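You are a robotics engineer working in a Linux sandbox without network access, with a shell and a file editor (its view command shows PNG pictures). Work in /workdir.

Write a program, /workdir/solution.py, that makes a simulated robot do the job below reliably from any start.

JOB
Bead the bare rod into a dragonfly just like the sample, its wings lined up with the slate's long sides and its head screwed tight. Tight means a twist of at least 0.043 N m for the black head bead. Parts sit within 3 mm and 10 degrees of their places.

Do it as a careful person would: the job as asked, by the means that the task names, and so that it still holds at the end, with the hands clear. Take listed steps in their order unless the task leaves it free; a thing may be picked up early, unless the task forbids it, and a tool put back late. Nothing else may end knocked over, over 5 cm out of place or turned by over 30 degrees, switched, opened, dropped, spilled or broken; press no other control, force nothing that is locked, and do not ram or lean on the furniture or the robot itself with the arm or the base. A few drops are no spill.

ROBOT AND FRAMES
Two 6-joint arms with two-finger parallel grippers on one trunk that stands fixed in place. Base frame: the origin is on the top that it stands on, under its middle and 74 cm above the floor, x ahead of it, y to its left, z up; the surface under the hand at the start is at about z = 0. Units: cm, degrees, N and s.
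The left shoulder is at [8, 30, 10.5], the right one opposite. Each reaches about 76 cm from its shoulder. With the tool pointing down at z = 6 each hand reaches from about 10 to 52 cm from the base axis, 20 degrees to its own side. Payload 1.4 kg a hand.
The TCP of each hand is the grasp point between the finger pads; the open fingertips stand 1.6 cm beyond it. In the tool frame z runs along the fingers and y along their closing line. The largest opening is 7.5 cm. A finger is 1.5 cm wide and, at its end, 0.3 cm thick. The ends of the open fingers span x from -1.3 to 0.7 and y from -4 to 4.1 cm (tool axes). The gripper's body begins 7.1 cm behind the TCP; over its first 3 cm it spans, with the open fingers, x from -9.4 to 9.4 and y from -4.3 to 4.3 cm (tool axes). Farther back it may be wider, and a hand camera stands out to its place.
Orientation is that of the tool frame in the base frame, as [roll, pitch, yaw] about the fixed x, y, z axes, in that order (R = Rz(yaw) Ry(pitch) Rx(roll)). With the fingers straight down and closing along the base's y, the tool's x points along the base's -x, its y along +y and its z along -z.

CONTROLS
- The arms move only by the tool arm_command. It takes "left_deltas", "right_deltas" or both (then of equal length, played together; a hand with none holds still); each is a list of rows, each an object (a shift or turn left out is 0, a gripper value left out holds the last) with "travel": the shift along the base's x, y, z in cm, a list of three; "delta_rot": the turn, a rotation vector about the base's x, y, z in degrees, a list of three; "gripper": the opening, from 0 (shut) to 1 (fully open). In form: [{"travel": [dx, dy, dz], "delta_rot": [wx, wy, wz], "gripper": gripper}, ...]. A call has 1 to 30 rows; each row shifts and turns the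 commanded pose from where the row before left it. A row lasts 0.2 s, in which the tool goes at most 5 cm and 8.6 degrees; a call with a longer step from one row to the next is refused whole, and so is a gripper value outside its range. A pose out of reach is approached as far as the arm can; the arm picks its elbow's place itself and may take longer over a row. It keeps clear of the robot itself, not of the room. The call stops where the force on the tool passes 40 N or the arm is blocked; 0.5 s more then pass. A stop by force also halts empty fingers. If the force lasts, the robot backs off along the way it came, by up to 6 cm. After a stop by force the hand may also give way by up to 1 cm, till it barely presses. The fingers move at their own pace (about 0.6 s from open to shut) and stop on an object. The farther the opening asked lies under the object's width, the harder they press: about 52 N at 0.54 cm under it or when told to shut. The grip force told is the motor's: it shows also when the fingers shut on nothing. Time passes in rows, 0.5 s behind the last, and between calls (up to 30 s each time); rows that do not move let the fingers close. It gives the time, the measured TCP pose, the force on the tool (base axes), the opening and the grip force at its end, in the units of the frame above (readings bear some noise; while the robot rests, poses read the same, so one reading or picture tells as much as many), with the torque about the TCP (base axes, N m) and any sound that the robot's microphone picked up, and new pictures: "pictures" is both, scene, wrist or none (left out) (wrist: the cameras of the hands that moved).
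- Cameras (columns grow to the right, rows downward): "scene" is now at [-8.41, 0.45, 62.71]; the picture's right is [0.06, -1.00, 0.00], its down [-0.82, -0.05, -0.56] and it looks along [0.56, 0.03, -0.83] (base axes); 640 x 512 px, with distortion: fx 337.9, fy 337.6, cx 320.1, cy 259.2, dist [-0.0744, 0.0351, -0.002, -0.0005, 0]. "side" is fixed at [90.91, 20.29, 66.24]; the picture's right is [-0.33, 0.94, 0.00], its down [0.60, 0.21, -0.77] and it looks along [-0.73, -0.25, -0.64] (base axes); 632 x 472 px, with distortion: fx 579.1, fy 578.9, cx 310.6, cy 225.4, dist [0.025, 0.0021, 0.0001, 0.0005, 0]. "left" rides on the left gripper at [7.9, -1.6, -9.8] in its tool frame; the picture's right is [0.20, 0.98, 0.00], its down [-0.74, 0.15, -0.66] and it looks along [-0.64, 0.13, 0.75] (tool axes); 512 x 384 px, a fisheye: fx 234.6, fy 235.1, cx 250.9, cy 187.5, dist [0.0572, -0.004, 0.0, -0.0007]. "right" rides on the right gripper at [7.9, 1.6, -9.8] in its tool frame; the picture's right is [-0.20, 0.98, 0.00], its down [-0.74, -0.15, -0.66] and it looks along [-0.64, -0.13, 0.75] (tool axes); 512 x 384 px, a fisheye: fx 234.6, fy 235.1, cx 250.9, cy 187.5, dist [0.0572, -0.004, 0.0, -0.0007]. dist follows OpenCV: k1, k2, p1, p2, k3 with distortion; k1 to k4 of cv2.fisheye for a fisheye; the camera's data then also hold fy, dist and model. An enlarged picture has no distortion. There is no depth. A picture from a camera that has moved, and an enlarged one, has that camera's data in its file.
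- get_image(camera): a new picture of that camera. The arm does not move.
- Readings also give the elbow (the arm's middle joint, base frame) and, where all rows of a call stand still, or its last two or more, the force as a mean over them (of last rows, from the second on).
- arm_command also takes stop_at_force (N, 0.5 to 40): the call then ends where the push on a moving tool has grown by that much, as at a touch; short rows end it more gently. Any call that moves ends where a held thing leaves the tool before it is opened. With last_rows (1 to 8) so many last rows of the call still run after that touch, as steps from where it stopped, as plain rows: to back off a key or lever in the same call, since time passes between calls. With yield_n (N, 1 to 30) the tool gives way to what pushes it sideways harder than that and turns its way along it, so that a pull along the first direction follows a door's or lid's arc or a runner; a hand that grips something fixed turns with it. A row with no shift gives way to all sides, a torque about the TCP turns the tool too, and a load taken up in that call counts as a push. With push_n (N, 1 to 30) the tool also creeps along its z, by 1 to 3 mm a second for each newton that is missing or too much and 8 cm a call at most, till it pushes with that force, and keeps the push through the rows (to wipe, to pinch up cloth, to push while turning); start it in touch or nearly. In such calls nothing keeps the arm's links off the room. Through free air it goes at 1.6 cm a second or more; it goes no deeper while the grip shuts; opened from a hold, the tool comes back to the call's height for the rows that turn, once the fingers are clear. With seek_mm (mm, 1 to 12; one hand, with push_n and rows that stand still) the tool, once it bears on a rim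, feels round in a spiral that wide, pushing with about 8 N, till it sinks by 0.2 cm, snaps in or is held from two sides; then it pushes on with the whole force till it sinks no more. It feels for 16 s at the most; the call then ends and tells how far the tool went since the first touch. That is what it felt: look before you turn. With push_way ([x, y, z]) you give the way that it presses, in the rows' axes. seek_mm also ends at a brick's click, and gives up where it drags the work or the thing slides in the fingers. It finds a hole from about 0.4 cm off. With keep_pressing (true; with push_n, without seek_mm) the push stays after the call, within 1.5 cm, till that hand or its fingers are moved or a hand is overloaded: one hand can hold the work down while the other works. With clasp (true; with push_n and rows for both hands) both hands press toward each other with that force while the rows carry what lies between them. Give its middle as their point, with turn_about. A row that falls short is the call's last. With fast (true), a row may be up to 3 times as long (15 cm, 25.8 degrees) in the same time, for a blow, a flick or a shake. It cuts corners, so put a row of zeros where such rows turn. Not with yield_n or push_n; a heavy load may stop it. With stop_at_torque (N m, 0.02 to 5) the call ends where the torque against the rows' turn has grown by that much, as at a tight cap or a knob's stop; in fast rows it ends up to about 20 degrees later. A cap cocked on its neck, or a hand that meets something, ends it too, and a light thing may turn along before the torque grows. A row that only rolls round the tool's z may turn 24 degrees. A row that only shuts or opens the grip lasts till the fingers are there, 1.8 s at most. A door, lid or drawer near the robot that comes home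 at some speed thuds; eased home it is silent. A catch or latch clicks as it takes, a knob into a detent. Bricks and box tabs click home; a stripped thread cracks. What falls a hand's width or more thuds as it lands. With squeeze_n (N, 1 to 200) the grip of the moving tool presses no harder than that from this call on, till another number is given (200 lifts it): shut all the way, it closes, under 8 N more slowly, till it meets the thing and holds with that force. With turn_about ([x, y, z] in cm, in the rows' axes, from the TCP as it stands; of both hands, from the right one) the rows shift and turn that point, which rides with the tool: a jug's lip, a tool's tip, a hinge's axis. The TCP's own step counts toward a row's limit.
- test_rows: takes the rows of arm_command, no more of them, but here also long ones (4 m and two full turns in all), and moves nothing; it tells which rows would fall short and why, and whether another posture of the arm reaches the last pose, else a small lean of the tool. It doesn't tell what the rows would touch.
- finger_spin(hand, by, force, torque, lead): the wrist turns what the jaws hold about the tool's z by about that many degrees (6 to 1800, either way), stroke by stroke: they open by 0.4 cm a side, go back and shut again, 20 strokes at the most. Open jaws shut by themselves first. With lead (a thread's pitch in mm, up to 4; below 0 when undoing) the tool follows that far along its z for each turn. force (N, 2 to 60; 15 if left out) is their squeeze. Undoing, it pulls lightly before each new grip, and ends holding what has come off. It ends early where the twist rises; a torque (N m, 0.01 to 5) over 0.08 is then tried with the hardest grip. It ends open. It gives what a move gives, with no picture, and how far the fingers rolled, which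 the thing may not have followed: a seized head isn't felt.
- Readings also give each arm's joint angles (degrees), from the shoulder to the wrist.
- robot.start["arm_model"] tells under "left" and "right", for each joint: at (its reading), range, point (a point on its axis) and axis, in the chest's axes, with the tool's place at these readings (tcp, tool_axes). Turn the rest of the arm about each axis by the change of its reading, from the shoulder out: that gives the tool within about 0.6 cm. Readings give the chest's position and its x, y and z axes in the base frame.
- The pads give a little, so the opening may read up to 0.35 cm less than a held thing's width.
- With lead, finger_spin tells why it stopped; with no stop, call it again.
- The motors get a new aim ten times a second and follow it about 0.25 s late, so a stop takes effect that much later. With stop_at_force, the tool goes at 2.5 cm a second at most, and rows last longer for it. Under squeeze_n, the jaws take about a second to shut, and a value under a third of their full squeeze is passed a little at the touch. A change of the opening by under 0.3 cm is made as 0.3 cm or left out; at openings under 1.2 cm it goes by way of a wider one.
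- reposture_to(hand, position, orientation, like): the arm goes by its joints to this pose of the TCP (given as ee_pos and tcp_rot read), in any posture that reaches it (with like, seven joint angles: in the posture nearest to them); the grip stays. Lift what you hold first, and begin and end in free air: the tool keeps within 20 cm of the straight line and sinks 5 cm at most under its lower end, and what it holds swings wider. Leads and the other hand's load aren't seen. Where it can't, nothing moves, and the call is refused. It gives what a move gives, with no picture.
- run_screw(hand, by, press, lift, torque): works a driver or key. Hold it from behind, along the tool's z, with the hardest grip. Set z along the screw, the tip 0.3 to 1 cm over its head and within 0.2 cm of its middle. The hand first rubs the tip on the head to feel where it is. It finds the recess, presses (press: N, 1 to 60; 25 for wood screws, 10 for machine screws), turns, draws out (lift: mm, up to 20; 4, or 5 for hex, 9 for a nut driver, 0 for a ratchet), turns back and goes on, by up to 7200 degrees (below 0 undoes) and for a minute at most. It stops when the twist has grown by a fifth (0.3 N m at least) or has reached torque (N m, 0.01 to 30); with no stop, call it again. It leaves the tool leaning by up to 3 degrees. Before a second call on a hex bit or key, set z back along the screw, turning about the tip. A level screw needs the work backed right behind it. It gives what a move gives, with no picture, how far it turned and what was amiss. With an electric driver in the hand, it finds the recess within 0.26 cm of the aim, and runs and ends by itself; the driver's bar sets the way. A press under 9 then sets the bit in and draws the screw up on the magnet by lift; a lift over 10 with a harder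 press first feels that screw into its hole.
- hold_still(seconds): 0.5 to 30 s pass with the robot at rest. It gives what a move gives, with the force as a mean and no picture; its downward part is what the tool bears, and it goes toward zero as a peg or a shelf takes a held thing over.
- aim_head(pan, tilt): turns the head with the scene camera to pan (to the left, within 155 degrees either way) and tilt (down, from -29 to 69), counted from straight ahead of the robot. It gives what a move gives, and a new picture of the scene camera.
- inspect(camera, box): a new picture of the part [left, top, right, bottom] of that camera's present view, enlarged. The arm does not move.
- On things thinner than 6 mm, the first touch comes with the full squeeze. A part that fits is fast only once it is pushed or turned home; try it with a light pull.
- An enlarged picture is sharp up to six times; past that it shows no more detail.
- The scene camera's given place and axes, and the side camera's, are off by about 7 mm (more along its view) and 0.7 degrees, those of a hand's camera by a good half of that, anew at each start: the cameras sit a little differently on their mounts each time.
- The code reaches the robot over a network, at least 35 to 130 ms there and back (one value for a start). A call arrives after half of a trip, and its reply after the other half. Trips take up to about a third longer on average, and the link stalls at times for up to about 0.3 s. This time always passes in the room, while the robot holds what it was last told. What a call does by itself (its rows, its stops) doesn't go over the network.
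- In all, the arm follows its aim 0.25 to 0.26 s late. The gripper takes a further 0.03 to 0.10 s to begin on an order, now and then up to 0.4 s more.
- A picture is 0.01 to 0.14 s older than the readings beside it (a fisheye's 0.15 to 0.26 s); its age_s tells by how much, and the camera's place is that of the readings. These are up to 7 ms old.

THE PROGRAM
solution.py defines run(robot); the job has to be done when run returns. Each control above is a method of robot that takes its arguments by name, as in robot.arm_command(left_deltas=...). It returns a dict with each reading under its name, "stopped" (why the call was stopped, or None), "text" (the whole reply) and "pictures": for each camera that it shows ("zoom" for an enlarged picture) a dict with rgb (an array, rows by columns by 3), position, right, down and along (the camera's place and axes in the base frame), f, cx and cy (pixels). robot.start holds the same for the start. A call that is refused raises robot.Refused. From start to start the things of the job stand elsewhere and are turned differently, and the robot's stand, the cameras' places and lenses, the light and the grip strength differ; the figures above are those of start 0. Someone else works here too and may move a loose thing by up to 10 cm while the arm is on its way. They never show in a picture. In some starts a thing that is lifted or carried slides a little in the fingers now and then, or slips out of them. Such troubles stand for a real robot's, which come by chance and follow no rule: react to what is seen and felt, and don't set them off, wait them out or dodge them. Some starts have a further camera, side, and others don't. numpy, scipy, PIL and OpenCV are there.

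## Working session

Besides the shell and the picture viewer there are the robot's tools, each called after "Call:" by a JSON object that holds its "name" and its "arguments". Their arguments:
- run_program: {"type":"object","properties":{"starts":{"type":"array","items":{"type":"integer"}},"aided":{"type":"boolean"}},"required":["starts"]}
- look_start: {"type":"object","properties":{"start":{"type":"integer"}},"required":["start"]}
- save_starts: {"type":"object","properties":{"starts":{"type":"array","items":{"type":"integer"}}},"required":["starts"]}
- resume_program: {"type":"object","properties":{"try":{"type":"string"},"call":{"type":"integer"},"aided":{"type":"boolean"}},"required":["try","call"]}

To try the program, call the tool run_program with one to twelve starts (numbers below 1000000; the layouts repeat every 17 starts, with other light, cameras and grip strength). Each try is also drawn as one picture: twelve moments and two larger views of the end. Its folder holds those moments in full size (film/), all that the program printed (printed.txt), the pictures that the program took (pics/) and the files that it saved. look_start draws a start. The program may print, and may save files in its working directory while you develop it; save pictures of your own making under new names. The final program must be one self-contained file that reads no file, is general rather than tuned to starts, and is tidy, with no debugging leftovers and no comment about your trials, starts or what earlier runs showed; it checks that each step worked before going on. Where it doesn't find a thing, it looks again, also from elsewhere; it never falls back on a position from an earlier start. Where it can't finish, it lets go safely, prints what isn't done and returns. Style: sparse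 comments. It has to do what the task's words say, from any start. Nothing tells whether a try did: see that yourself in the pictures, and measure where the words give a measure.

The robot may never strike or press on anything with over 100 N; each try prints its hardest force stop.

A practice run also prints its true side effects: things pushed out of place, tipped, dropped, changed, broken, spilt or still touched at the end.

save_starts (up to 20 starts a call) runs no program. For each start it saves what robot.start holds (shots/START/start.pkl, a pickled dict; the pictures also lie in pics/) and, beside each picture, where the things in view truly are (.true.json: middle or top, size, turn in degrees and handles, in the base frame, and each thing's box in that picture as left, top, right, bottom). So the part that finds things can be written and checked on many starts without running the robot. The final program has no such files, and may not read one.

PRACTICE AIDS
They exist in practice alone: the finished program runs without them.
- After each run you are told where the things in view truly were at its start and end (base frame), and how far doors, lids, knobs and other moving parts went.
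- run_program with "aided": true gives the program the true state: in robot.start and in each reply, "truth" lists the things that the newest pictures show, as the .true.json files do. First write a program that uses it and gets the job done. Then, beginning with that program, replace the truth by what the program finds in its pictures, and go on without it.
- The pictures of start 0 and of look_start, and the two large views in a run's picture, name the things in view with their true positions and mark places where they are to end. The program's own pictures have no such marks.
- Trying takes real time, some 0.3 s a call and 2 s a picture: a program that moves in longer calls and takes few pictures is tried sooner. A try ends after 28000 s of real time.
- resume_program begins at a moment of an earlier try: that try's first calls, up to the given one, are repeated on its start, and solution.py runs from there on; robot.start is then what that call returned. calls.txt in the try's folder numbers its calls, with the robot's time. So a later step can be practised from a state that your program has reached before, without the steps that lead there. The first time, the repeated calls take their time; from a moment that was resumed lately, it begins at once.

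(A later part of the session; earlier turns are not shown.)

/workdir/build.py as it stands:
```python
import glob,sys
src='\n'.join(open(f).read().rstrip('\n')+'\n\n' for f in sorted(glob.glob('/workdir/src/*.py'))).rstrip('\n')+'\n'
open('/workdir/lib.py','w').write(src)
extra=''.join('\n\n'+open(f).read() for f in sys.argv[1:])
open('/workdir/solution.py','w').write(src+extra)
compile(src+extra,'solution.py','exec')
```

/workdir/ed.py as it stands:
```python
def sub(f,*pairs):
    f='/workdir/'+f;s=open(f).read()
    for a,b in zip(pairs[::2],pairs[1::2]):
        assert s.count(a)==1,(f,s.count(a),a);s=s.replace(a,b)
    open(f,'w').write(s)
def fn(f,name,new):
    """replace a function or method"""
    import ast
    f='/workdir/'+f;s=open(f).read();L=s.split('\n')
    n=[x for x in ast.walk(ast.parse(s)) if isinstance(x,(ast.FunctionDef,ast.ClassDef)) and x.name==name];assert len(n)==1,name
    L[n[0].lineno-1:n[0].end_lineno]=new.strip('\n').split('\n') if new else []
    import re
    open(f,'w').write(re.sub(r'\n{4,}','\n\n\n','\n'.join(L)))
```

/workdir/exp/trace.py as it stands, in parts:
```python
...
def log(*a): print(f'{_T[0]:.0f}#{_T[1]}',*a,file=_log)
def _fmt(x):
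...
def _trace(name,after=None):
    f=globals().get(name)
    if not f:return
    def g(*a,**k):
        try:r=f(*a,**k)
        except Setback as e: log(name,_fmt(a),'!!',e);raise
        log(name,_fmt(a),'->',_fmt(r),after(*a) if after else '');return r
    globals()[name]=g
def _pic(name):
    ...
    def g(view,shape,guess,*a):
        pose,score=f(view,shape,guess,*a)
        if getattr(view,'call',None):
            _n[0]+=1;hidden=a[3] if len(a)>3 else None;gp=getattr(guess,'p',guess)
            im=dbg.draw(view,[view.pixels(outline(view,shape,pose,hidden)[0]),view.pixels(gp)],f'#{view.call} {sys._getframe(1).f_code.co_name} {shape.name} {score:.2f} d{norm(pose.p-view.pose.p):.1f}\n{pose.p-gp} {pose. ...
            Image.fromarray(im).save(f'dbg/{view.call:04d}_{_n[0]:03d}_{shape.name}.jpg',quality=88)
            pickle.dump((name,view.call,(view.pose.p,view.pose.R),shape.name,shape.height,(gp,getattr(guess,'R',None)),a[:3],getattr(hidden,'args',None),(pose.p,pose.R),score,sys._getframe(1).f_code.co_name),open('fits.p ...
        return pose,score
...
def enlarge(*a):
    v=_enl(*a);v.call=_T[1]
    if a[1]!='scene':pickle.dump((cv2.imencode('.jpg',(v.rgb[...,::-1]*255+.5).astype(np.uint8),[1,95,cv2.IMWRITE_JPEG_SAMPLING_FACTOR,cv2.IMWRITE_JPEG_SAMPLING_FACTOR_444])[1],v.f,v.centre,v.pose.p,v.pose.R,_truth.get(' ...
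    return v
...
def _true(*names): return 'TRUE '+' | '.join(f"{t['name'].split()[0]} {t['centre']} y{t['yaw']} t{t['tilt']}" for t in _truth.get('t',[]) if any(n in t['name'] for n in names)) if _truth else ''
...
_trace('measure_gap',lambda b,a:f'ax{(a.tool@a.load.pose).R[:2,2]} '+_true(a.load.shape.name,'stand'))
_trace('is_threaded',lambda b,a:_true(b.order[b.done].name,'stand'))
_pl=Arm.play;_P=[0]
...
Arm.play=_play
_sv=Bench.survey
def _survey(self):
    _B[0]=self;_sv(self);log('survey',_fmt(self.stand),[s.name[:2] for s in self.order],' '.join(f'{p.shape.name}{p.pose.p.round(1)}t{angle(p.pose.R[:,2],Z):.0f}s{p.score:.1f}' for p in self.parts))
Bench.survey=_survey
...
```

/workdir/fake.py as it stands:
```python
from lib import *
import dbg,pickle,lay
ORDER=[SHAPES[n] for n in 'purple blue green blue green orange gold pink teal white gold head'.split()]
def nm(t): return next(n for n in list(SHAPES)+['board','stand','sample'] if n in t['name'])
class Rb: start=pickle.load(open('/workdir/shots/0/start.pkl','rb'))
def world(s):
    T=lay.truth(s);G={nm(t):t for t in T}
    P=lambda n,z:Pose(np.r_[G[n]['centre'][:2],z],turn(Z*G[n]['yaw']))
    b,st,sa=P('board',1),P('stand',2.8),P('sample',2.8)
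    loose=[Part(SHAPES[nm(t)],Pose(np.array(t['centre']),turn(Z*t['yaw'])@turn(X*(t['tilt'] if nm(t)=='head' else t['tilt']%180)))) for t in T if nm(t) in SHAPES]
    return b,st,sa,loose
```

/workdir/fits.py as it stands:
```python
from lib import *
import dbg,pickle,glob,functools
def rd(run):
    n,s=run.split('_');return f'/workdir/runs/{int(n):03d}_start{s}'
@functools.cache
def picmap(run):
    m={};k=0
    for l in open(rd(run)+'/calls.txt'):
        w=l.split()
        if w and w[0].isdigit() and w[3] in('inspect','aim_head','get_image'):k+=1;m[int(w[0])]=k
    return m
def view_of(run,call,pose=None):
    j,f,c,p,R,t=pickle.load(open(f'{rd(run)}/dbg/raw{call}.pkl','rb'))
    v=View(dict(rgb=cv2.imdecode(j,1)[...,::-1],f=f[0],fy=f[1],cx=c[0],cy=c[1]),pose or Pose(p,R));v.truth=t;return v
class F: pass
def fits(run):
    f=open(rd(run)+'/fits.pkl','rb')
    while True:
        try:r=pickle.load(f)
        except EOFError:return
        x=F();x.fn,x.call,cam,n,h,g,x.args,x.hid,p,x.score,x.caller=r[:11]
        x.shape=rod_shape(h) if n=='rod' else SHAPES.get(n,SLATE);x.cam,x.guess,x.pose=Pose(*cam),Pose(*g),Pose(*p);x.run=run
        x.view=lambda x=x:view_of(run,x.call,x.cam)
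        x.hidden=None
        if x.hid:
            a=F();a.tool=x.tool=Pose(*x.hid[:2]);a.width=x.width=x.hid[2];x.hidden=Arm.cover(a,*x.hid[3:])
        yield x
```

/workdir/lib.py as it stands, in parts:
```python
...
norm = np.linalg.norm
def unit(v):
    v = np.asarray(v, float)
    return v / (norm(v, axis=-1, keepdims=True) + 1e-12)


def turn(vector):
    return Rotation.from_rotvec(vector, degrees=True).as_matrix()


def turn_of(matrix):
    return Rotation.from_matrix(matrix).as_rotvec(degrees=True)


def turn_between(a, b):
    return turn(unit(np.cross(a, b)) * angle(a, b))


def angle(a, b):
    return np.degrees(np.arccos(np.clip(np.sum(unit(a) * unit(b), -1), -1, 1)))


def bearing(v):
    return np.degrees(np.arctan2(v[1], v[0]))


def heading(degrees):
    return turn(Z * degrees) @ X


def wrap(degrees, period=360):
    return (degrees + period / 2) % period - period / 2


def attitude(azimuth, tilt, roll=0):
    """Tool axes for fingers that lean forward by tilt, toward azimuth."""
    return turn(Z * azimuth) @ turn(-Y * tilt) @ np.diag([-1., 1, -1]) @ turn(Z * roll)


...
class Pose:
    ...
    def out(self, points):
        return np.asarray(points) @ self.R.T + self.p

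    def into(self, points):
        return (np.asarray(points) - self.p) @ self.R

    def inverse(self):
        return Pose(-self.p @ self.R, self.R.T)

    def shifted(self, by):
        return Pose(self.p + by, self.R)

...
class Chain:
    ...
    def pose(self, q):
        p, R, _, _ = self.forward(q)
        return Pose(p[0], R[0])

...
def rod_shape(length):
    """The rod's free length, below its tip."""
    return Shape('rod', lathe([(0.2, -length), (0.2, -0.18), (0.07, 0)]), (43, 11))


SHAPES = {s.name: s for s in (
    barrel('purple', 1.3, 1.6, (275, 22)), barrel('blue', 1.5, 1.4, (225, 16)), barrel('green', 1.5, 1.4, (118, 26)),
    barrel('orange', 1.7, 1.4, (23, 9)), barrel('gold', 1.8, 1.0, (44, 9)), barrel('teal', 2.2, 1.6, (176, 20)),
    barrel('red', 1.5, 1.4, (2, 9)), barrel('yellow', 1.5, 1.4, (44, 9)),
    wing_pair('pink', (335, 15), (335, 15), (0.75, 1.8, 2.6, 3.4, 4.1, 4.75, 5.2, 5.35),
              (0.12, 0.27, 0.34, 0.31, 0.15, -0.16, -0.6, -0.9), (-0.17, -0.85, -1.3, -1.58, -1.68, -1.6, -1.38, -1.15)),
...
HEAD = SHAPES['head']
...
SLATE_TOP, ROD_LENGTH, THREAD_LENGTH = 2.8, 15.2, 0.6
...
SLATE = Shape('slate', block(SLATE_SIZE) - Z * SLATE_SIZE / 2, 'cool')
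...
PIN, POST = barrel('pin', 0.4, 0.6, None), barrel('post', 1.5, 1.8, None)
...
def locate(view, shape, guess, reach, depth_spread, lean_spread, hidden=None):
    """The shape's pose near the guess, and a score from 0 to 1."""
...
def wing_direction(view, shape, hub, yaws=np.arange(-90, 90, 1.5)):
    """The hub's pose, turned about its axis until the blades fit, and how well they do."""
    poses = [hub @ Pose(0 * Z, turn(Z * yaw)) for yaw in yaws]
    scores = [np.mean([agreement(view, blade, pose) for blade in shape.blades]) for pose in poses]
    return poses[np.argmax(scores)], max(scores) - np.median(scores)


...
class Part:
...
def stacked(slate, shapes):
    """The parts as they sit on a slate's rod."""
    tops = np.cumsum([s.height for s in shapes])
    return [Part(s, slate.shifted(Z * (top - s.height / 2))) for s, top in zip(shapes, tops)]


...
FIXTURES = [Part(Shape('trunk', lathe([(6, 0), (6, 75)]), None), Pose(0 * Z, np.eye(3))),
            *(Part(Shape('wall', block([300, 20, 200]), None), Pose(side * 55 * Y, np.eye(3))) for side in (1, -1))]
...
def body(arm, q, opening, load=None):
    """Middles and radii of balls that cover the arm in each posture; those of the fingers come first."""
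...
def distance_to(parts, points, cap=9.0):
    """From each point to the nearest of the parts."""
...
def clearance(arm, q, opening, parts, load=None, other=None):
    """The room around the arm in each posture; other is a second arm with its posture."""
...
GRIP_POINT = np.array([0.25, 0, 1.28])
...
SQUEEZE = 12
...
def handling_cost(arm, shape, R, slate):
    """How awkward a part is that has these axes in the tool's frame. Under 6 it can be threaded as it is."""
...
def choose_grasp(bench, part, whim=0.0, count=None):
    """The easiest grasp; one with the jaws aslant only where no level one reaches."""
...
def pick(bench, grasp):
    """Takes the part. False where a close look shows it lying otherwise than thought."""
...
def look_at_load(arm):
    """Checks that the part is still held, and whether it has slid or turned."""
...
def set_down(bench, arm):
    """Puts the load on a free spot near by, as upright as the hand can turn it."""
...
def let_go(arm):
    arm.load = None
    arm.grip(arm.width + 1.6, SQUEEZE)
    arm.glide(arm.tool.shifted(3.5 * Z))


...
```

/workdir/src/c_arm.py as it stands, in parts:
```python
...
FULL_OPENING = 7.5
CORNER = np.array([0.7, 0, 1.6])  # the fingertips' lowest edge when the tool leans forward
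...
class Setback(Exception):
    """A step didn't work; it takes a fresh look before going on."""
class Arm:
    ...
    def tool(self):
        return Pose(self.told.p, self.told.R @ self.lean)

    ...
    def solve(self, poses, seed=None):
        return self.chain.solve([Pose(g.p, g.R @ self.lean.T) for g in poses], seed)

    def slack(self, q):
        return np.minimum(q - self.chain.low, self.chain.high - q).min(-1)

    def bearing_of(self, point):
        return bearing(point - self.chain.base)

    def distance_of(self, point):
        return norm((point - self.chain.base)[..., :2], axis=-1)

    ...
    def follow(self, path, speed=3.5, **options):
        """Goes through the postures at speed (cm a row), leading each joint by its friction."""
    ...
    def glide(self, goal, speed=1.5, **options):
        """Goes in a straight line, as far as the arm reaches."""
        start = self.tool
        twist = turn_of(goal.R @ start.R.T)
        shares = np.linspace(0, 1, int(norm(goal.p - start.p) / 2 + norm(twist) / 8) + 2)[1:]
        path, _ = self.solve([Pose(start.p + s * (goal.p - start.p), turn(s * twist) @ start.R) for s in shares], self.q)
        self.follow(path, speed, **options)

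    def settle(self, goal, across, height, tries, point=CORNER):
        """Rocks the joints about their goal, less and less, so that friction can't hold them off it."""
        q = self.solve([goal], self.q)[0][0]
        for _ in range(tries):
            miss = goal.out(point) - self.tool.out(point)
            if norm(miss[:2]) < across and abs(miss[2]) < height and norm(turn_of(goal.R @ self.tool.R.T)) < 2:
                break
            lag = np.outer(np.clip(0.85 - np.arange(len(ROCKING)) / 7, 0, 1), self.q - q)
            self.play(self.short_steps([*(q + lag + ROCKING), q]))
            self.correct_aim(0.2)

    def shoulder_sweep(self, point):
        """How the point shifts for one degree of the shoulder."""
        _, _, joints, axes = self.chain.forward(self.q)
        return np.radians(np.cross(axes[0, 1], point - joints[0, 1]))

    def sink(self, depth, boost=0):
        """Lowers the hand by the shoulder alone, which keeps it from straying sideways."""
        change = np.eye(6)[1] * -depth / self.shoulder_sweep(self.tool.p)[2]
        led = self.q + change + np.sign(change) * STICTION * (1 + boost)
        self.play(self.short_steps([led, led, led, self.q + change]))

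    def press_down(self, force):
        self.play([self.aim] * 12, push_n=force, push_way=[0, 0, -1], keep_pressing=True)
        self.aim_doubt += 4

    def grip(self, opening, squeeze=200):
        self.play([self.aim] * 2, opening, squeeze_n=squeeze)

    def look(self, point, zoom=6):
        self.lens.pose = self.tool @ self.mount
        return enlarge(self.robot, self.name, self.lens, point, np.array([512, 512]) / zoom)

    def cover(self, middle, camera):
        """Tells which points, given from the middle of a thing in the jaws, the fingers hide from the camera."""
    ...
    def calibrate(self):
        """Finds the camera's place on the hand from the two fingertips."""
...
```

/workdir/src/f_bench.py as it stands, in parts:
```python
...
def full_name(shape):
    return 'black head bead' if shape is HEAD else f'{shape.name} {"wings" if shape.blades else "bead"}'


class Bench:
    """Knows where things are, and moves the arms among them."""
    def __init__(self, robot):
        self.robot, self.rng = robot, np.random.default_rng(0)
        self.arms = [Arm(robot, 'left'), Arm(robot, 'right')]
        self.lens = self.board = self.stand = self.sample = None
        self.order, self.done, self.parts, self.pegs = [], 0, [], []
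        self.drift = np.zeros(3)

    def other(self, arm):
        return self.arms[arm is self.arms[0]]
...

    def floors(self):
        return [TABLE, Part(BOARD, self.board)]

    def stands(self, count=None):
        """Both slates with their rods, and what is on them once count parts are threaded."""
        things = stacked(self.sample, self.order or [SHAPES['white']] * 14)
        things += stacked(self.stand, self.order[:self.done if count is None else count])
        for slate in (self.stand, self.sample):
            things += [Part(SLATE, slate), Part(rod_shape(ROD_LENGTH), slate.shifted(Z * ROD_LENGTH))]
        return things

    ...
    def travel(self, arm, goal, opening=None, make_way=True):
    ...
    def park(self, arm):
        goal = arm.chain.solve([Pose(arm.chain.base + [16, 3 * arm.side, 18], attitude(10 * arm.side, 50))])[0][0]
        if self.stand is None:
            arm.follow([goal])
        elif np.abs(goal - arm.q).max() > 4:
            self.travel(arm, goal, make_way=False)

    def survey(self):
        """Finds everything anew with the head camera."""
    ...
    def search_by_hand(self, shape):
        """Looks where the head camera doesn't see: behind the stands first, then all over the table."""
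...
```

```bash
cd /workdir; cat > src/h_thread.py <<'E'
# ---------------------------------------------------------------- threading


def watch(bench, arm, way=None):
    """Brings the arm's camera level with the rod's tip, looking about that way."""
    tip = bench.stand.p + Z * ROD_LENGTH
    way = arm.bearing_of(tip) + 14 * arm.side if way is None else way
    poses = [Pose(tip - distance * heading(azimuth) + 2.5 * Z, attitude(azimuth, tilt))
             for azimuth in way + arm.side * np.array([0, -10, 10, -20, 20, -30, -45])
             for distance in (14, 12, 17) for tilt in (45, 52, 60, 70)]
    q, ok = arm.solve(poses)
    room = np.where(ok, clearance(arm, q, FULL_OPENING, bench.floors() + bench.things()), -9)
    if room.max() < 1.5:
        raise Setback(f'the {arm.name} hand has no place to watch the rod from')
    best = np.minimum(room, 3).argmax()
    if norm(arm.tool.p - poses[best].p) > 2 or not arm.watching:
        bench.travel(arm, q[best], FULL_OPENING)
        arm.watching = True


def free_rod(bench):
    return rod_shape(min(3.5, ROD_LENGTH - sum(shape.height for shape in bench.order[:bench.done])))


def find_tip(bench, arm):
    """Where little of the rod is bare, the top bead leads to it."""
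    rod, tip = free_rod(bench), bench.tip(arm)
    shape, guess, depth_spread = rod, Pose(tip, np.eye(3)), 0.3
    if rod.height < 3:
        beads = [part for part in bench.stack(arm)[:bench.done] if not part.shape.blades]
        bead = max(beads[-2:], key=lambda part: part.shape.radius)
        shape, guess, depth_spread = bead.shape, bead.pose, 0.7
    seen, score = locate(arm.look(tip - Z, 3), shape, guess, 3, depth_spread, 4)
    if score > 0.3:
        arm.rod_offset += seen.p - guess.p
    return score > 0.3


def mouth_of(load):
    return load.pose.out([0, 0, -load.shape.height / 2])


def over_rod(bench, arm, yaw, gap):
    """The tool's pose that holds the load upright, turned to yaw, that far over the tip."""
    return Pose(bench.tip(arm) + Z * (gap + arm.load.shape.height / 2), turn(Z * yaw)) @ arm.load.pose.inverse()


def choose_yaw(bench, arm):
    """How to turn the load over the rod, and the posture for it; None where the arm can't."""
    shape, yaws = arm.load.shape, np.arange(0, 360, 2.)
    poses = [over_rod(bench, arm, yaw, gap) for gap in (0.8, 3) for yaw in yaws]
    q, ok = arm.solve(poses)
    (low, high), ok = q.reshape(2, -1, 6), ok[:len(yaws)]
    swings = wrap(np.array([bearing(pose.R[:, 2]) for pose in poses[:len(yaws)]]) - arm.bearing_of(bench.stand.p))
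    costs = np.abs(swings - 12 * (1 if shape is HEAD else arm.side)) / 10
    if shape.blades:
        costs += np.abs(wrap(yaws - bearing(bench.stand.R[:, 0]), 180))
    room = clearance(arm, high, 4, bench.things())
    best = (costs + 20 * np.maximum(0, 2 - room) + 3 * np.maximum(0, 2 - arm.slack(low)) + 1000 * ~ok).argmin()
    if not ok[best] or room[best] < 0.8:
        return None
    return yaws[best], arm.nearest(poses[len(yaws) + best], mouth_of(arm.load))


def look_at_tip(bench, seer, shape):
    return seer.look(bench.tip(seer) + 0.5 * Z, 4 if shape.blades else 5 if seer.load else 6)


def see_load(arm, seer, view, shift=0):
    """The arm's load in the seer's view, or None."""
    shape, guess = arm.load.shape, (arm.tool @ arm.load.pose).shifted(seer.rod_offset - arm.rod_offset + shift)
    spreads = (0.5, 0.15, 3) if seer is arm else (1.4, 1.2, (3, 8, 3)) if shape.blades else (1.4, 0.15, 5)
    seen, score = locate(view, shape.whole, guess, *spreads, arm.cover(arm.load.pose.p, view.pose.p))
    return Part(shape, seen) if score > 0.22 else None


def measure_gap(bench, arm):
    """From the rod's tip to the mouth of the load, as both hands' cameras see it; None where they don't."""
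    rod, load, axes, offsets = free_rod(bench), arm.load, [], []
    for seer in (arm, bench.other(arm)):
        view = look_at_tip(bench, seer, load.shape)
        tip, score = locate(view, rod, Pose(bench.tip(seer), np.eye(3)), min(1, rod.height / 1.5), 0.3, 4)
        if score < 0.25:
            return None
        shift = (tip.p - bench.tip(seer)) * (seer is not arm)
        seen = see_load(arm, seer, view, shift) or seer is arm and Part(load.shape, arm.tool @ load.pose)
        if not seen:
            return None
        seer.rod_offset += shift
        sight = tip.p - view.pose.p
        across = unit(np.cross(sight, Z))
        for axis in [across] if seer is arm else [across, unit(np.cross(across, sight))]:
            axes.append(axis)
            offsets.append(axis @ unit(mouth_of(seen) - view.pose.p) * norm(sight))
    gap = np.linalg.solve(axes, offsets)
    note_lean(arm, seen.pose, tip.R[:, 2] if rod.height > 1.5 else Z, sight)
    arm.rod_offset += arm.tool.out(mouth_of(load)) - gap - bench.tip(arm)
    return gap


def note_lean(arm, seen, upright, sight):
    """Where the load is seen to have turned about the jaws' line, its pose in the hand follows."""
    believed, sight = (arm.tool @ arm.load.pose).R[:, 2], unit(sight)
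    share = sight @ arm.tool.R[:, 1]
    lean = sight @ (turn_of(turn_between(upright, seen.R[:, 2])) - turn_of(turn_between(Z, believed)))
    if abs(lean) > 5 and abs(share) > 0.5:
        arm.load.pose = arm.load.pose.turned(turn(Y * 0.7 * lean / share), arm.load.pose.p)


def slide_on(bench, arm, gap):
    """Lowers the load over the tip, and tells whether the other hand sees it well down."""
    watcher = bench.other(arm)
    depth, enough = (0.3, -0.05) if arm.load.shape is HEAD else (0.8, 0.45)
    for boost in (0, 0.2):
        arm.sink(gap + depth, boost)
        seen = see_load(arm, watcher, look_at_tip(bench, watcher, arm.load.shape))
        gap = (mouth_of(seen) - bench.tip(watcher) if seen else arm.tool.out(mouth_of(arm.load)) - bench.tip(arm))[2]
        if gap < -enough:
            return True
    arm.sink(gap - 1)
    return False


def thread(bench, arm, yaw, posture):
    """Sets the load on the rod's tip."""
    watcher = bench.other(arm)
    way = bearing(arm.chain.pose(posture).R[:, 2]) + (72 if arm.load.shape.blades else 58) * arm.side
    if clearance(arm, posture, arm.width, [], arm.load, (watcher, watcher.q))[0] < 3:
        watch(bench, watcher, way)
    bench.travel(arm, posture)
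    watch(bench, watcher, way)
    if np.abs(arm.q - posture).max() > 5:
        bench.travel(arm, posture, make_way=False)
    gap, blind = None, 0
    for attempt in range(14):
        if gap is None:
            look_at_load(arm)
            blind += 1
            if blind > 5 or not find_tip(bench, watcher):
                break
            find_tip(bench, arm)
            arm.glide(over_rod(bench, arm, yaw, 1.2))
        gap = measure_gap(bench, arm)
        if gap is None:
            yaw += 3 * blind * (-1) ** blind
            continue
        mouth = mouth_of(arm.load)
        slant = arm.shoulder_sweep(arm.tool.out(mouth))
        slant /= slant[2]
        if norm((gap - slant * (gap[2] + 0.15))[:2]) > 0.12 + 0.008 * attempt or gap[2] > 1:
            arm.settle(over_rod(bench, arm, yaw, -0.15).shifted(0.75 * slant), 0.09, 0.25, 4, mouth)
        elif slide_on(bench, arm, gap[2]):
            return
        else:
            gap = None
    raise Setback(f'the {full_name(arm.load.shape)} could not be lined up with the rod')


def shows_threaded(bench, arm):
    part = bench.stack(arm)[bench.done]
    view = arm.look(part.pose.p, 4 if part.shape.blades else 5)
    if part.shape.blades:
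        part.pose, _ = wing_direction(view, part.shape, part.pose)
    seen, score = locate(view, part.shape.whole, part.pose, 1.2, 0.5, 3)
    return score > (0.25 if part.shape.blades else 0.4) and abs(seen.p[2] - part.pose.p[2]) < 0.6


def is_threaded(bench, arm):
    """Whether the next part is seen in its place on the rod, by that hand or else by the other."""
    for seer in (arm, bench.other(arm)):
        if not seer.watching:
            watch(bench, seer)
        if shows_threaded(bench, seer):
            return True
    return False
E
cat > src/i_finish.py <<'E'
# ---------------------------------------------------------------- screwing the head on

THREAD_TURNS = 6


def around_head(middle, azimuth, tilt, point=GRIP_POINT):
    R = attitude(azimuth, tilt)
    return Pose(middle - R @ point, R)


def widest_stroke(bench, arm, other_posture):
    """The tilt and the falling azimuths of the longest clockwise stroke that the hand has room for."""
    middle, other = bench.stack()[-1].pose.p + Z * THREAD_LENGTH, (bench.other(arm), other_posture)
    azimuths, strokes = arm.bearing_of(middle) + np.arange(50, -51, -5), []
    things = [part for part in bench.things() if norm((part.pose.p - middle)[:2]) > 1]
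    for tilt in (35, 40, 45, 50):
        q, ok = arm.solve([around_head(middle, azimuth, tilt) for azimuth in azimuths])
        ok &= (arm.slack(q) > 2) & (clearance(arm, q, 4, things, None, other) > 2)
        strokes += [(tilt, azimuths[run]) for run in np.split(np.arange(len(ok)), np.flatnonzero(np.diff(ok)) + 1) if ok[run[0]]]
    return max(strokes, key=lambda stroke: len(stroke[1]) - stroke[0] / 4, default=(0, []))


class Screwing:
    """One hand that turns the head stroke by stroke, by circling it."""

    def __init__(self, bench, arm):
        self.bench, self.arm = bench, arm
        self.tilt, self.azimuths = widest_stroke(bench, arm, bench.other(arm).q)
        if len(self.azimuths) < 5:
            raise Setback(f'the {arm.name} hand has no room to turn the head')
        self.marks, self.middles = np.linspace(self.azimuths[-1], self.azimuths[0], 4), []
        middle = bench.stack(arm)[-1].pose.p + Z * THREAD_LENGTH / 2
        bench.travel(arm, arm.nearest(around_head(middle + 2.5 * Z - heading(self.marks[0]), self.marks[0], self.tilt)), 4)
        middle = self.find_head(middle, 2.5).p
        for mark in self.marks:
            arm.glide(around_head(middle + 0.2 * Z, mark, self.tilt))
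            middle = self.find_head(middle, 1).p
            self.middles.append(middle)
        self.middles = np.array(self.middles)  # the readings put the head at another place for each azimuth

    def find_head(self, middle, reach):
        view = self.arm.look(middle, 3 if reach > 1 else 6)
        hidden = self.arm.cover(self.arm.tool.into(middle), view.pose.p)
        seen, score = locate(view, HEAD, Pose(middle, np.eye(3)), reach, 0.5 * reach, 3, None if reach > 1 else hidden)
        if score < 0.35:
            raise Setback('the head is not on the rod')
        return seen

    def circle(self, azimuths, point=GRIP_POINT, **options):
        middles = np.stack([np.interp(azimuths, self.marks, column) for column in self.middles.T], 1)
        path, _ = self.arm.solve([around_head(m, a, self.tilt, point) for m, a in zip(middles, azimuths)], self.arm.q)
        return self.arm.follow(path, **options)

    def stroke(self, squeeze, torque):
        """Gives how far the hand turned with the head, and whether the torque ended it."""
        arm = self.arm
        head = self.find_head(self.middles[-1], 1)
        self.middles += head.p - self.middles[-1]
        arm.settle(around_head(head.p, self.azimuths[0], self.tilt), 0.17, 0.2, 2, GRIP_POINT)
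        point, start = arm.tool.into(head.p) * [1, 0, 1], bearing(arm.tool.R[:, 2])
        arm.grip(0, squeeze)
        if arm.width < 1.5:
            raise Setback('the fingers missed the head')
        stopped = not self.circle(self.azimuths[1:], point, stop_at_torque=torque)
        turned = wrap(start - bearing(arm.tool.R[:, 2]))
        arm.grip(3.6, SQUEEZE)
        self.circle(np.linspace(self.azimuths[0] - turned, self.azimuths[0], 12)[1:])
        return turned, stopped


def start_thread(bench, arm):
    """Gives the head its first turn before the fingers let go of it."""
    middle = arm.tool.out(arm.load.pose.p)
    path, ok = arm.solve([arm.tool.turned(turn(-Z * a), middle) for a in range(5, 41, 5)], arm.q)
    other = bench.other(arm)
    ok &= clearance(arm, path, 4, stacked(bench.sample, bench.order) + FIXTURES, None, (other, other.q)) > 1.5
    if ok[0]:
        arm.follow(path[np.logical_and.accumulate(ok)])
    let_go(arm)


def plan_hold(bench, arm):
    """The pose in which the shut fingers press on the slate, with the most room left for the other hand."""
    spots = [bench.stand.out([x, y, 0]) for x in (-3.3, -1.7, 0, 1.7, 3.3) for y in (-2.5, 0, 2.5) if np.hypot(x, y) > 2.4]
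    turns = [attitude(arm.bearing_of(bench.stand.p) + swing, tilt, roll)
             for swing in range(-45, 46, 15) for tilt in (40, 48, 56) for roll in (0, 45, 90, -45, -90)]
    poses = [Pose(spot - R @ CORNER, R) for spot in spots for R in turns]
    q, ok = arm.solve(poses)
    middles, radii = body(arm, q, 0)
    lever = norm(middles[0] - poses[0].out(CORNER), axis=1)
    around = bench.floors() + [part for part in bench.things() if part.pose is not bench.stand]
    room = np.where(ok, ((distance_to(around, middles) - radii) / np.interp(lever, [1, 20], [0.7, 1.3])).min(1), -9)
    chosen = [k for k in np.argsort(-room)[:40] if room[k] > 1]
    spans = [len(widest_stroke(bench, bench.other(arm), q[k])[1]) for k in chosen]
    merits = [min(span, 12) / 4 + min(room[k], 2.5) for k, span in zip(chosen, spans)]
    return (max(merits), poses[chosen[np.argmax(merits)]]) if chosen else (0, None)


def hold_slate(bench, arm, pose):
    back = 3.5 * Z - 2 * pose.R[:, 2] * [1, 1, 0]
    bench.travel(arm, arm.nearest(pose.shifted(back)), 4)
    foot = bench.stack()[0]
    seen, score = locate(arm.look(foot.pose.p, 3), foot.shape, foot.pose, 2.5, 1.2, 4)
    if score < 0.3:
        raise Setback('the stand is not where it was')
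    arm.grip(0)
    arm.glide(pose.shifted(seen.p - foot.pose.p + 1.5 * Z))
    arm.glide(pose.shifted(seen.p - foot.pose.p + 0.2 * Z), 0.7)
    arm.press_down(8)


def screw_tight(bench):
    for arm in bench.arms:
        bench.park(arm)
    arm = max(bench.arms, key=lambda a: len(widest_stroke(bench, a, bench.other(a).q)[1]) - a.distance_of(bench.stand.p) / 10)
    if bench.turned < 360 * (THREAD_TURNS - 1.5):
        screwing = Screwing(bench, arm)
        while bench.turned < 360 * (THREAD_TURNS - 1.5):
            turned, stopped = screwing.stroke(4, 0.04)
            bench.turned += turned + 200 * stopped
E
cat > src/j_run.py <<'E'
# ---------------------------------------------------------------- the job


def fetch(bench, shape, whim):
    """Picks such a part up, and gives the arm that holds it."""
    if not any(part.shape is shape for part in bench.parts):
        bench.search_by_hand(shape)
    for _ in range(4):
        parts = sorted((part for part in bench.parts if part.shape is shape), key=lambda part: -part.score)
        grasps = [choose_grasp(bench, part, whim) for part in parts[:bench.order[bench.done:].count(shape)]]
        if not any(grasps):
            raise Setback(f'the {full_name(shape)} is out of reach')
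        grasp = max(filter(None, grasps), key=lambda g: g.cost)
        if pick(bench, grasp):
            return grasp.arm
    raise Setback(f'it is not clear how the {full_name(shape)} lies')


def add_part(bench, whim):
    shape = bench.order[bench.done]
    for _ in range(5):
        arm = fetch(bench, shape, whim)
        choice = handling_cost(arm, shape, arm.load.pose.R, bench.stand) < 6 and choose_yaw(bench, arm)
        if choice:
            break
        set_down(bench, arm)
    else:
        raise Setback(f'the {full_name(shape)} could not be stood up')
    thread(bench, arm, *choice)
    if shape is HEAD:
        start_thread(bench, arm)
    else:
        let_go(arm)
    if not is_threaded(bench, bench.other(arm)):
        raise Setback(f'the {full_name(shape)} did not go on the rod')
    bench.done += 1


def agree_on_rod(bench):
    """Shifts the head camera's findings to where both hands see the rod."""
    for arm in bench.arms:
        watch(bench, arm)
        if not find_tip(bench, arm):
            raise Setback('the rod is not where it was')
    shift = np.mean([arm.rod_offset for arm in bench.arms], 0) * [1, 1, 0]
    bench.drift += shift
    bench.board, bench.stand, bench.sample = (pose.shifted(shift) for pose in (bench.board, bench.stand, bench.sample))
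    for thing in (bench.lens, *bench.parts, *bench.pegs):
        thing.pose = thing.pose.shifted(shift)
    for arm in bench.arms:
        arm.rod_offsets = {watching: arm.rod_offset - shift for watching in (False, True)}


def free_hands(bench):
    for arm in bench.arms:
        if arm.load and arm.width > 0.6:
            set_down(bench, arm)
        arm.load = None


def work(bench, whim):
    free_hands(bench)
    bench.survey()
    if not bench.drift.any():
        agree_on_rod(bench)
    elif bench.done < len(bench.order) and is_threaded(bench, bench.arms[0]):
        bench.done += 1
    while bench.done < len(bench.order):
        add_part(bench, whim)
        whim = 0
    screw_tight(bench)


def run(robot):
    bench, failures = Bench(robot), []
    for arm in bench.arms:
        arm.calibrate()
    while len(failures) < 12 and failures.count(bench.done) < 4:
        try:
            work(bench, 0.5 * failures.count(bench.done))
            break
        except Setback as setback:
            print(f'Setback: {setback}.')
            failures.append(bench.done)
    for arm in bench.arms:
        bench.park(arm)
E
python - <<'E'
from ed import *
sub('src/c_arm.py','''    def slack(self, q):''','''    def nearest(self, goal, point=CORNER, seed=None):
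        """The posture for the goal; where a joint's end is in the way, the point gets there with the tool turned a little."""
        for _ in range(4):
            (seed,), (ok,) = self.solve([goal], seed)
            if ok:
                break
            R = self.chain.pose(seed).R @ self.lean
            goal = Pose(goal.out(point) - R @ point, R)
        return seed

    def slack(self, q):''',
'''        q = self.solve([goal], self.q)[0][0]
        for _ in range(tries):
            miss = goal.out(point) - self.tool.out(point)
            if norm(miss[:2]) < across and abs(miss[2]) < height and norm(turn_of(goal.R @ self.tool.R.T)) < 2:''',
'''        q = self.nearest(goal, point, self.q)
        for _ in range(tries):
            miss = goal.out(point) - self.tool.out(point)
            if norm(miss[:2]) < across and abs(miss[2]) < height and np.abs(q - self.q).max() < 2:''')
sub('src/f_bench.py','''    def floors(self):''','''    def stack(self, arm=None):
        """All the parts in their places on the rod, as that hand or the head camera sees it."""
        return stacked(self.stand.shifted(arm.rod_offset if arm else 0), self.order)

    def floors(self):''',
"        things += stacked(self.stand, self.order[:self.done if count is None else count])","        things += self.stack()[:self.done if count is None else count]",
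"        self.drift = np.zeros(3)\n","        self.drift = np.zeros(3)\n        self.turned = 0\n")
sub('src/h_thread.py',"abs(seen.p[2] - part.pose.p[2]) < 0.6","abs(seen.p[2] - part.pose.p[2] - 0.4 * (part.shape is HEAD)) < 0.6")
E
grep -n "rod_shape(min" src/h_thread.py; python build.py; cat > t20.py <<'E'
from fake import *
import time,sys
B=Bench(Rb)
for s in map(int,sys.argv[1:]):
    B.board,B.stand,B.sample,B.parts=world(s);B.order=ORDER;B.done=12;B.parts=[p for p in B.parts if p.shape not in ORDER]
    for a in B.arms:
        a.q=a.chain.solve([Pose(a.chain.base + [16, 3 * a.side, 18], attitude(10 * a.side, 50))])[0][0];a.width=0
    for a in B.arms:
        t0=time.time();t,az=widest_stroke(B,a,B.other(a).q);o=B.other(a)
        m,p=plan_hold(B,o)
        print(s,a.name,t,az[[0,-1]].round() if len(az) else None,'hold',round(m,2),end=' ')
        if p:
            t,az=widest_stroke(B,a,o.nearest(p));print(B.stand.into(p.out(CORNER))[:2],'az',round(bearing(p.R[:,2])),'tilt',round(angle(p.R[:,2],-Z)),'q',o.nearest(p).round(),t,az[[0,-1]].round() if len(az) else None,f'{time.time()-t0:.1f}s')
        else:print()
E
python t20.py 0 5 6 11 16
```

```text
22:    return rod_shape(min(3.5, ROD_LENGTH - sum(shape.height for shape in bench.order[:bench.done])))
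0 left 35 [ 12. -88.] hold 5.49 [ 1.7 -2.5] az 33 tilt 48 q [ 43.  14. 122.  -4.  97.  51.] 35 [ 12. -88.] 1.4s
0 right 40 [98. -2.] hold 5.49 [-3.3  2.5] az -53 tilt 48 q [ 24.  -3. 140.  -1.  69.  25.] 40 [98. -2.] 2.1s
5 left 45 [  6. -94.] hold 5.49 [-1.7  2.5] az 79 tilt 48 q [15. 28. 98. 28. 48. -9.] 45 [  6. -94.] 2.5s
5 right 35 [ 84. -16.] hold 5.5 [-3.3 -2.5] az -59 tilt 40 q [31. 33. 88. 22. 73. 23.] 35 [ 84. -16.] 1.6s
6 left 35 [ 16. -84.] hold 5.5 [ 3.3 -2.5] az 59 tilt 40 q [31. 33. 88. 22. 73. 23.] 35 [ 16. -84.] 1.2s
6 right 45 [94. -6.] hold 5.49 [-1.7  2.5] az -49 tilt 48 q [ 20.   8. 128.  -1.  69.  25.] 45 [94. -6.] 1.9s
11 left 35 [ 16. -84.] hold 5.49 [ 3.3 -2.5] az 58 tilt 40 q [31. 34. 87. 23. 73. 23.] 35 [ 16. -84.] 2.0s
11 right 45 [93. -7.] hold 5.49 [-3.3  2.5] az -49 tilt 48 q [ 22.   7. 130.  -2.  70.  26.] 45 [93. -7.] 2.8s
16 left 35 [ 15. -85.] hold 5.49 [-3.3 -2.5] az 17 tilt 48 q [ 52.  12. 123.   3. 116.  71.] 35 [ -0. -85.] 1.4s
16 right 40 [97. -3.] hold 5.49 [-3.3  2.5] az -50 tilt 48 q [ 21.   0. 137.  -2.  69.  25.] 40 [97. -3.] 1.4s
```

```bash
cd /workdir; python - <<'E'
from ed import *
sub('src/i_finish.py',"merits = [min(span, 12) / 4 + min(room[k], 2.5) for k, span in zip(chosen, spans)]",
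"merits = [min(span, 12) / 4 + min(room[k], 2.5) - norm(poses[k].out(CORNER) - bench.stand.p) / 3 for k, span in zip(chosen, spans)]",
"np.argsort(-room)[:40]","np.argsort(-room)[:60]")
sub('exp/trace.py',"_trace('is_threaded',lambda b,a:_true(b.order[b.done].name,'stand'))",
'''_trace('shows_threaded',lambda b,a:_true(b.order[b.done].name,'stand','wing'))
def _save(bench):
    class P(pickle.Pickler):
        def persistent_id(s,o):
            if isinstance(o,_Robot):return 'robot'
            if isinstance(o,np.ndarray) and o.size>1e5:return 'None'
            if isinstance(o,type) and globals().get(o.__name__) is o and o.__name__ in('Bench','Arm','Pose','Part','Chain','View','Shape'):return o.__name__
            if isinstance(o,Shape) and SHAPES.get(o.name) is o:return 'SHAPES["%s"]'%o.name
            if o is PIN or o is POST:return o.name.upper()
    P(open(f'ck_{_T[1]}.pkl','wb')).dump(bench);log('SAVED',bench.done)
def _load(f,robot):
    class U(pickle.Unpickler):
        def persistent_load(s,i):return eval(i,globals(),{'robot':robot})
    _B[0]=U(open(f,'rb')).load();_T[1]=int(f.split('_')[-1][:-4]);return _B[0]
_trace('add_part',lambda b,w:_save(b))
def _meth(cls,name,after):
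    f=getattr(cls,name)
    def g(self,*a,**k):
        r=f(self,*a,**k);log(name,_fmt(a),'->',_fmt(r),after(self));return r
    setattr(cls,name,g)
_meth(Screwing,'stroke',lambda s:f'{s.middles[-1]} '+_true('head','stand','wing'))
_trace('screw_tight',lambda b:_save(b))''',
"_B[0]=self;_sv(self);log('survey',_fmt(self.stand),","_B[0]=self;_sv(self);log('survey',_fmt(self.board),_fmt(self.stand),",
"_sv=Bench.survey",'''_mo=mosaic
def mosaic(*a):
    v=_mo(*a);pickle.dump((cv2.imencode('.jpg',(v.rgb[...,::-1]*255+.5).astype(np.uint8),[1,95,cv2.IMWRITE_JPEG_SAMPLING_FACTOR,cv2.IMWRITE_JPEG_SAMPLING_FACTOR_444])[1],v.f,v.centre,v.pose.p,v.pose.R,_truth.get('t')),open(f'dbg/raw{_T[1]}.pkl','wb'));return v
_sv=Bench.survey''',
"    if a[1]!='scene':pickle.dump(","    if sys._getframe(1).f_code.co_name!='mosaic':pickle.dump(",
"shape.name,shape.height,(gp","shape.name+'*'*(bool(shape.blades) and shape.whole is shape),shape.height,(gp")
sub('fits.py',"SHAPES.get(n,SLATE)","SHAPES[n[:-1]].whole if n[-1]=='*' else SHAPES.get(n,SLATE)")
E
python build.py exp/trace.py
```

```text
(no output)
```

Call:
{"name": "run_program", "arguments": {"starts": [0,12,8,5], "aided": true}}

```text
start 0: the program ran to its end; ended at 1218 s after 586 calls; force stops 2, the hardest at 40 N; side effects: none; picture: runs/019_start0/film.png
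truly, at the start (base frame, cm): slate rod stand middle [37.5, 5.5, 9.5], turned 0.0 degrees; purple bead middle [34.8, 16.5, 1.8], turned -140.0 degrees; blue bead middle [30.2, 15.1, 1.7], turned 86.0 degrees; green bead middle [15.2, -8.9, 0.7], turned 28.0 degrees; blue bead middle [20.8, -9.1, 0.7], turned -78.0 degrees; green bead middle [30.1, -5.1, 1.7], turned 141.0 degrees; orange bead middle [28.3, 9.4, 1.7], turned -74.0 degrees; gold spacer bead middle [30.6, 23.4, 0.5], turned 61.0 degrees; pink wing pair middle [20.5, 10.5, 2.4], turned 0.0 degrees; large teal bead middle [11.3, 6.5, 1.8], turned 95.0 degrees; white wing pair middle [20.5, 16.0, 3.5], turned 0.0 degrees; gold spacer bead middle [57.0, -9.4, 0.5], turned -136.0 degrees; black head bead middle [49.8, -7.9, 2.0], turned 129.0 degrees; sample dragonfly middle [54.0, 15.5, 10.2], turned 0.0 degrees; cream bead board middle [37.5, 6.5, 1.5], turned 0.0 degrees; yellow bead middle [54.0, 4.0, 1.7], turned 0.0 degrees
truly, at the end (base frame, cm): slate rod stand middle [37.4, 5.4, 9.5], turned -1.0 degrees; purple bead middle [37.4, 5.4, 3.6], turned -144.0 degrees; blue bead middle [37.5, 5.4, 7.9], turned 83.0 degrees; green bead middle [37.5, 5.4, 6.5], turned 81.0 degrees; blue bead middle [37.4, 5.5, 5.1], turned -131.0 degrees; green bead middle [37.4, 5.4, 9.3], turned 133.0 degrees; orange bead middle [37.4, 5.5, 10.6], turned -49.0 degrees; gold spacer bead middle [37.4, 5.5, 16.8], turned 27.0 degrees; pink wing pair middle [37.4, 5.5, 12.4], turned 4.0 degrees; large teal bead middle [37.4, 5.5, 14.3], turned 174.0 degrees; white wing pair middle [37.4, 5.5, 16.2], turned -4.0 degrees; gold spacer bead middle [37.4, 5.5, 11.8], turned -164.0 degrees; black head bead middle [37.4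, 5.4, 18.5], turned 18.0 degrees; red bead middle [22.0, -1.4, 1.7], turned 0.0 degrees; cream bead board middle [37.5, 6.5, 1.5], turned 0.0 degrees; sample dragonfly middle [54.0, 15.5, 10.2], turned 0.0 degrees
Setback: the left arm was held up: stopped in row 5 (left hand): the force on the tool passed its limit at 40 N (the readings are from after the stop); the commanded pose is now the measured one.
Setback: the left arm was held up: stopped in row 5 (left hand): the force on the tool passed its limit at 40 N (the readings are from after the stop); the commanded pose is now the measured one.
time [1218.1, 586] done 12

start 12: the program ran to its end; ended at 1697 s after 794 calls; force stops 1, the hardest at 40 N; side effects: none; picture: runs/019_start12/film.png
truly, at the start (base frame, cm): slate rod stand middle [39.9, 5.3, 9.5], turned 0.0 degrees; purple bead middle [46.9, 12.4, 1.8], turned -116.0 degrees; blue bead middle [36.4, 17.5, 1.7], turned -91.0 degrees; green bead middle [16.3, -5.1, 1.7], turned 14.0 degrees; blue bead middle [25.2, -8.0, 1.7], turned 63.0 degrees; green bead middle [53.6, -7.7, 1.7], turned -25.0 degrees; orange bead middle [31.1, 7.8, 1.7], turned 161.0 degrees; gold spacer bead middle [17.8, 1.5, 1.5], turned 118.0 degrees; pink wing pair middle [22.9, 10.3, 2.4], turned 0.0 degrees; large teal bead middle [37.0, -7.3, 1.8], turned -108.0 degrees; white wing pair middle [22.9, 15.8, 3.5], turned 0.0 degrees; gold spacer bead middle [57.8, -2.0, 1.5], turned -132.0 degrees; black head bead middle [41.9, -2.7, 2.0], turned 0.0 degrees; sample dragonfly middle [56.4, 15.2, 10.2], turned 0.0 degrees; cream bead board middle [39.9, 6.3, 1.5], turned 0.0 degrees; yellow bead middle [56.4, 3.7, 1.7], turned 0.0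 degrees
truly, at the end (base frame, cm): slate rod stand middle [40.0, 5.3, 9.5], turned -1.0 degrees; purple bead middle [40.0, 5.3, 3.6], turned -137.0 degrees; blue bead middle [40.0, 5.3, 5.1], turned -81.0 degrees; green bead middle [40.0, 5.3, 6.5], turned 84.0 degrees; blue bead middle [40.0, 5.3, 7.9], turned 12.0 degrees; green bead middle [40.0, 5.3, 9.3], turned -10.0 degrees; orange bead middle [40.0, 5.3, 10.6], turned 179.0 degrees; gold spacer bead middle [40.0, 5.3, 11.8], turned -163.0 degrees; pink wing pair middle [40.0, 5.3, 12.4], turned -8.0 degrees; large teal bead middle [40.0, 5.3, 14.3], turned -118.0 degrees; white wing pair middle [40.0, 5.3, 16.2], turned -11.0 degrees; gold spacer bead middle [40.0, 5.3, 16.8], turned -127.0 degrees; black head bead middle [40.0, 5.3, 18.7], turned 59.0 degrees; red bead middle [24.4, -1.7, 1.7], turned 0.0 degrees; cream bead board middle [39.9, 6.3, 1.5], turned 0.0 degrees; sample dragonfly middle [56.4, 15.2, 10.2], turned 0.0 degrees
Setback: the right arm was held up: stopped in row 5 (right hand): the force on the tool passed its limit at 40 N (the readings are from after the stop); the commanded pose is now the measured one.
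Setback: the green bead is not where it was.
Setback: the green bead is not where it was.
Setback: the pink wings is not where it was.
Setback: the pink wings is not where it was.
time [1696.5, 794] done 12

start 8: the program ran to its end; ended at 1202 s after 571 calls; force stops 1, the hardest at 40 N; side effects: none; picture: runs/019_start8/film.png
truly, at the start (base frame, cm): slate rod stand middle [37.5, 5.5, 9.5], turned 0.0 degrees; purple bead middle [57.1, 4.2, 1.8], turned -143.0 degrees; blue bead middle [20.2, 2.3, 1.7], turned -113.0 degrees; green bead middle [14.1, -2.0, 1.7], turned -82.0 degrees; blue bead middle [31.1, -4.8, 1.7], turned 133.0 degrees; green bead middle [47.4, -3.8, 1.7], turned 31.0 degrees; orange bead middle [48.2, 8.1, 1.7], turned 5.0 degrees; gold spacer bead middle [32.1, 16.7, 1.5], turned 67.0 degrees; pink wing pair middle [38.7, 21.1, 1.7], turned 127.0 degrees; large teal bead middle [15.8, -7.3, 1.8], turned -92.0 degrees; white wing pair middle [20.5, 16.0, 3.5], turned 0.0 degrees; gold spacer bead middle [37.6, -6.1, 1.5], turned 100.0 degrees; black head bead middle [54.4, -4.1, 2.0], turned 156.0 degrees; sample dragonfly middle [54.0, 15.5, 10.2], turned 0.0 degrees; cream bead board middle [37.5, 6.5, 1.5], turned 0.0 degrees; yellow bead middle [54.0, 4.0, 1.7], turned 0.0 degrees
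truly, at the end (base frame, cm): slate rod stand middle [37.5, 5.5, 9.5], turned 0.0 degrees; purple bead middle [37.4, 5.5, 3.6], turned -141.0 degrees; blue bead middle [37.5, 5.5, 5.1], turned -82.0 degrees; green bead middle [37.4, 5.5, 6.5], turned -116.0 degrees; blue bead middle [37.5, 5.5, 7.9], turned 128.0 degrees; green bead middle [37.5, 5.5, 9.3], turned 38.0 degrees; orange bead middle [37.5, 5.5, 10.6], turned 2.0 degrees; gold spacer bead middle [37.4, 5.5, 16.8], turned 73.0 degrees; pink wing pair middle [37.5, 5.5, 12.4], turned 171.0 degrees; large teal bead middle [37.5, 5.5, 14.3], turned -43.0 degrees; white wing pair middle [37.5, 5.5, 16.2], turned 0.0 degrees; gold spacer bead middle [37.5, 5.5, 11.8], turned 97.0 degrees; black head bead middle [37.5, 5.5, 18.7], turned -14.0 degrees; red bead middle [22.0, -1.5, 1.7], turned 0.0 degrees; cream bead board middle [37.5, 6.5, 1.5], turned 0.0 degrees; sample dragonfly middle [54.0, 15.5, 10.2], turned 0.0 degrees
Setback: the right arm was held up: stopped in row 5 (right hand): the force on the tool passed its limit at 40 N (the readings are from after the stop); the commanded pose is now the measured one.
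time [1201.8, 571] done 12

start 5: the program ran to its end; ended at 1303 s after 719 calls; force stops 0; side effects: dfly head is still touched; picture: runs/019_start5/film.png
truly, at the start (base frame, cm): slate rod stand middle [42.5, -5.5, 9.5], turned -180.0 degrees; purple bead middle [35.7, -14.5, 1.8], turned 127.0 degrees; blue bead middle [41.4, -20.6, 1.7], turned 91.0 degrees; green bead middle [65.5, -6.0, 1.7], turned -5.0 degrees; blue bead middle [35.5, 6.8, 1.7], turned 139.0 degrees; green bead middle [40.3, 2.1, 1.7], turned 132.0 degrees; orange bead middle [43.6, -16.1, 1.7], turned 19.0 degrees; gold spacer bead middle [53.2, -7.1, 1.5], turned -34.0 degrees; pink wing pair middle [64.8, -22.6, 1.7], turned 45.0 degrees; large teal bead middle [28.2, 5.8, 1.8], turned -56.0 degrees; white wing pair middle [59.5, -16.0, 3.5], turned 180.0 degrees; gold spacer bead middle [13.9, -8.2, 1.5], turned -59.0 degrees; black head bead middle [23.4, 9.2, 1.0], turned 70.0 degrees; sample dragonfly middle [26.0, -15.5, 10.2], turned 180.0 degrees; cream bead board middle [42.5, -6.5, 1.5], turned 180.0 degrees; yellow bead middle [26.0, -4.0, 1.7], turned 180.0 degrees
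truly, at the end (base frame, cm): slate rod stand middle [42.5, -5.6, 9.5], turned -180.0 degrees; purple bead middle [42.5, -5.6, 3.6], turned -170.0 degrees; blue bead middle [42.5, -5.6, 7.9], turned 91.0 degrees; green bead middle [42.5, -5.5, 6.5], turned -3.0 degrees; blue bead middle [42.5, -5.5, 5.1], turned 148.0 degrees; green bead middle [42.5, -5.5, 9.3], turned 103.0 degrees; orange bead middle [42.5, -5.5, 10.6], turned 13.0 degrees; gold spacer bead middle [42.5, -5.6, 15.8], turned -109.0 degrees; pink wing pair middle [42.5, -5.5, 11.4], turned 13.0 degrees; large teal bead middle [42.5, -5.5, 13.3], turned -44.0 degrees; white wing pair middle [42.5, -5.6, 15.2], turned -179.0 degrees; gold spacer bead middle [42.6, -5.6, 16.8], turned -9.0 degrees; black head bead middle [22.5, -33.3, 24.1], turned -16.0 degrees; sample dragonfly middle [26.1, -15.6, 10.2], turned 180.0 degrees; yellow bead middle [26.0, -4.1, 1.7], turned -180.0 degrees; cream bead board middle [42.5, -6.6, 1.5], turned -180.0 degrees
Setback: the green bead is not where it was.
Setback: the black head bead could not be lined up with the rod.
Setback: the black head bead could not be lined up with the rod.
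Setback: the black head bead could not be lined up with the rod.
Setback: the black head bead could not be lined up with the rod.
time [1302.9, 719] done 11
```

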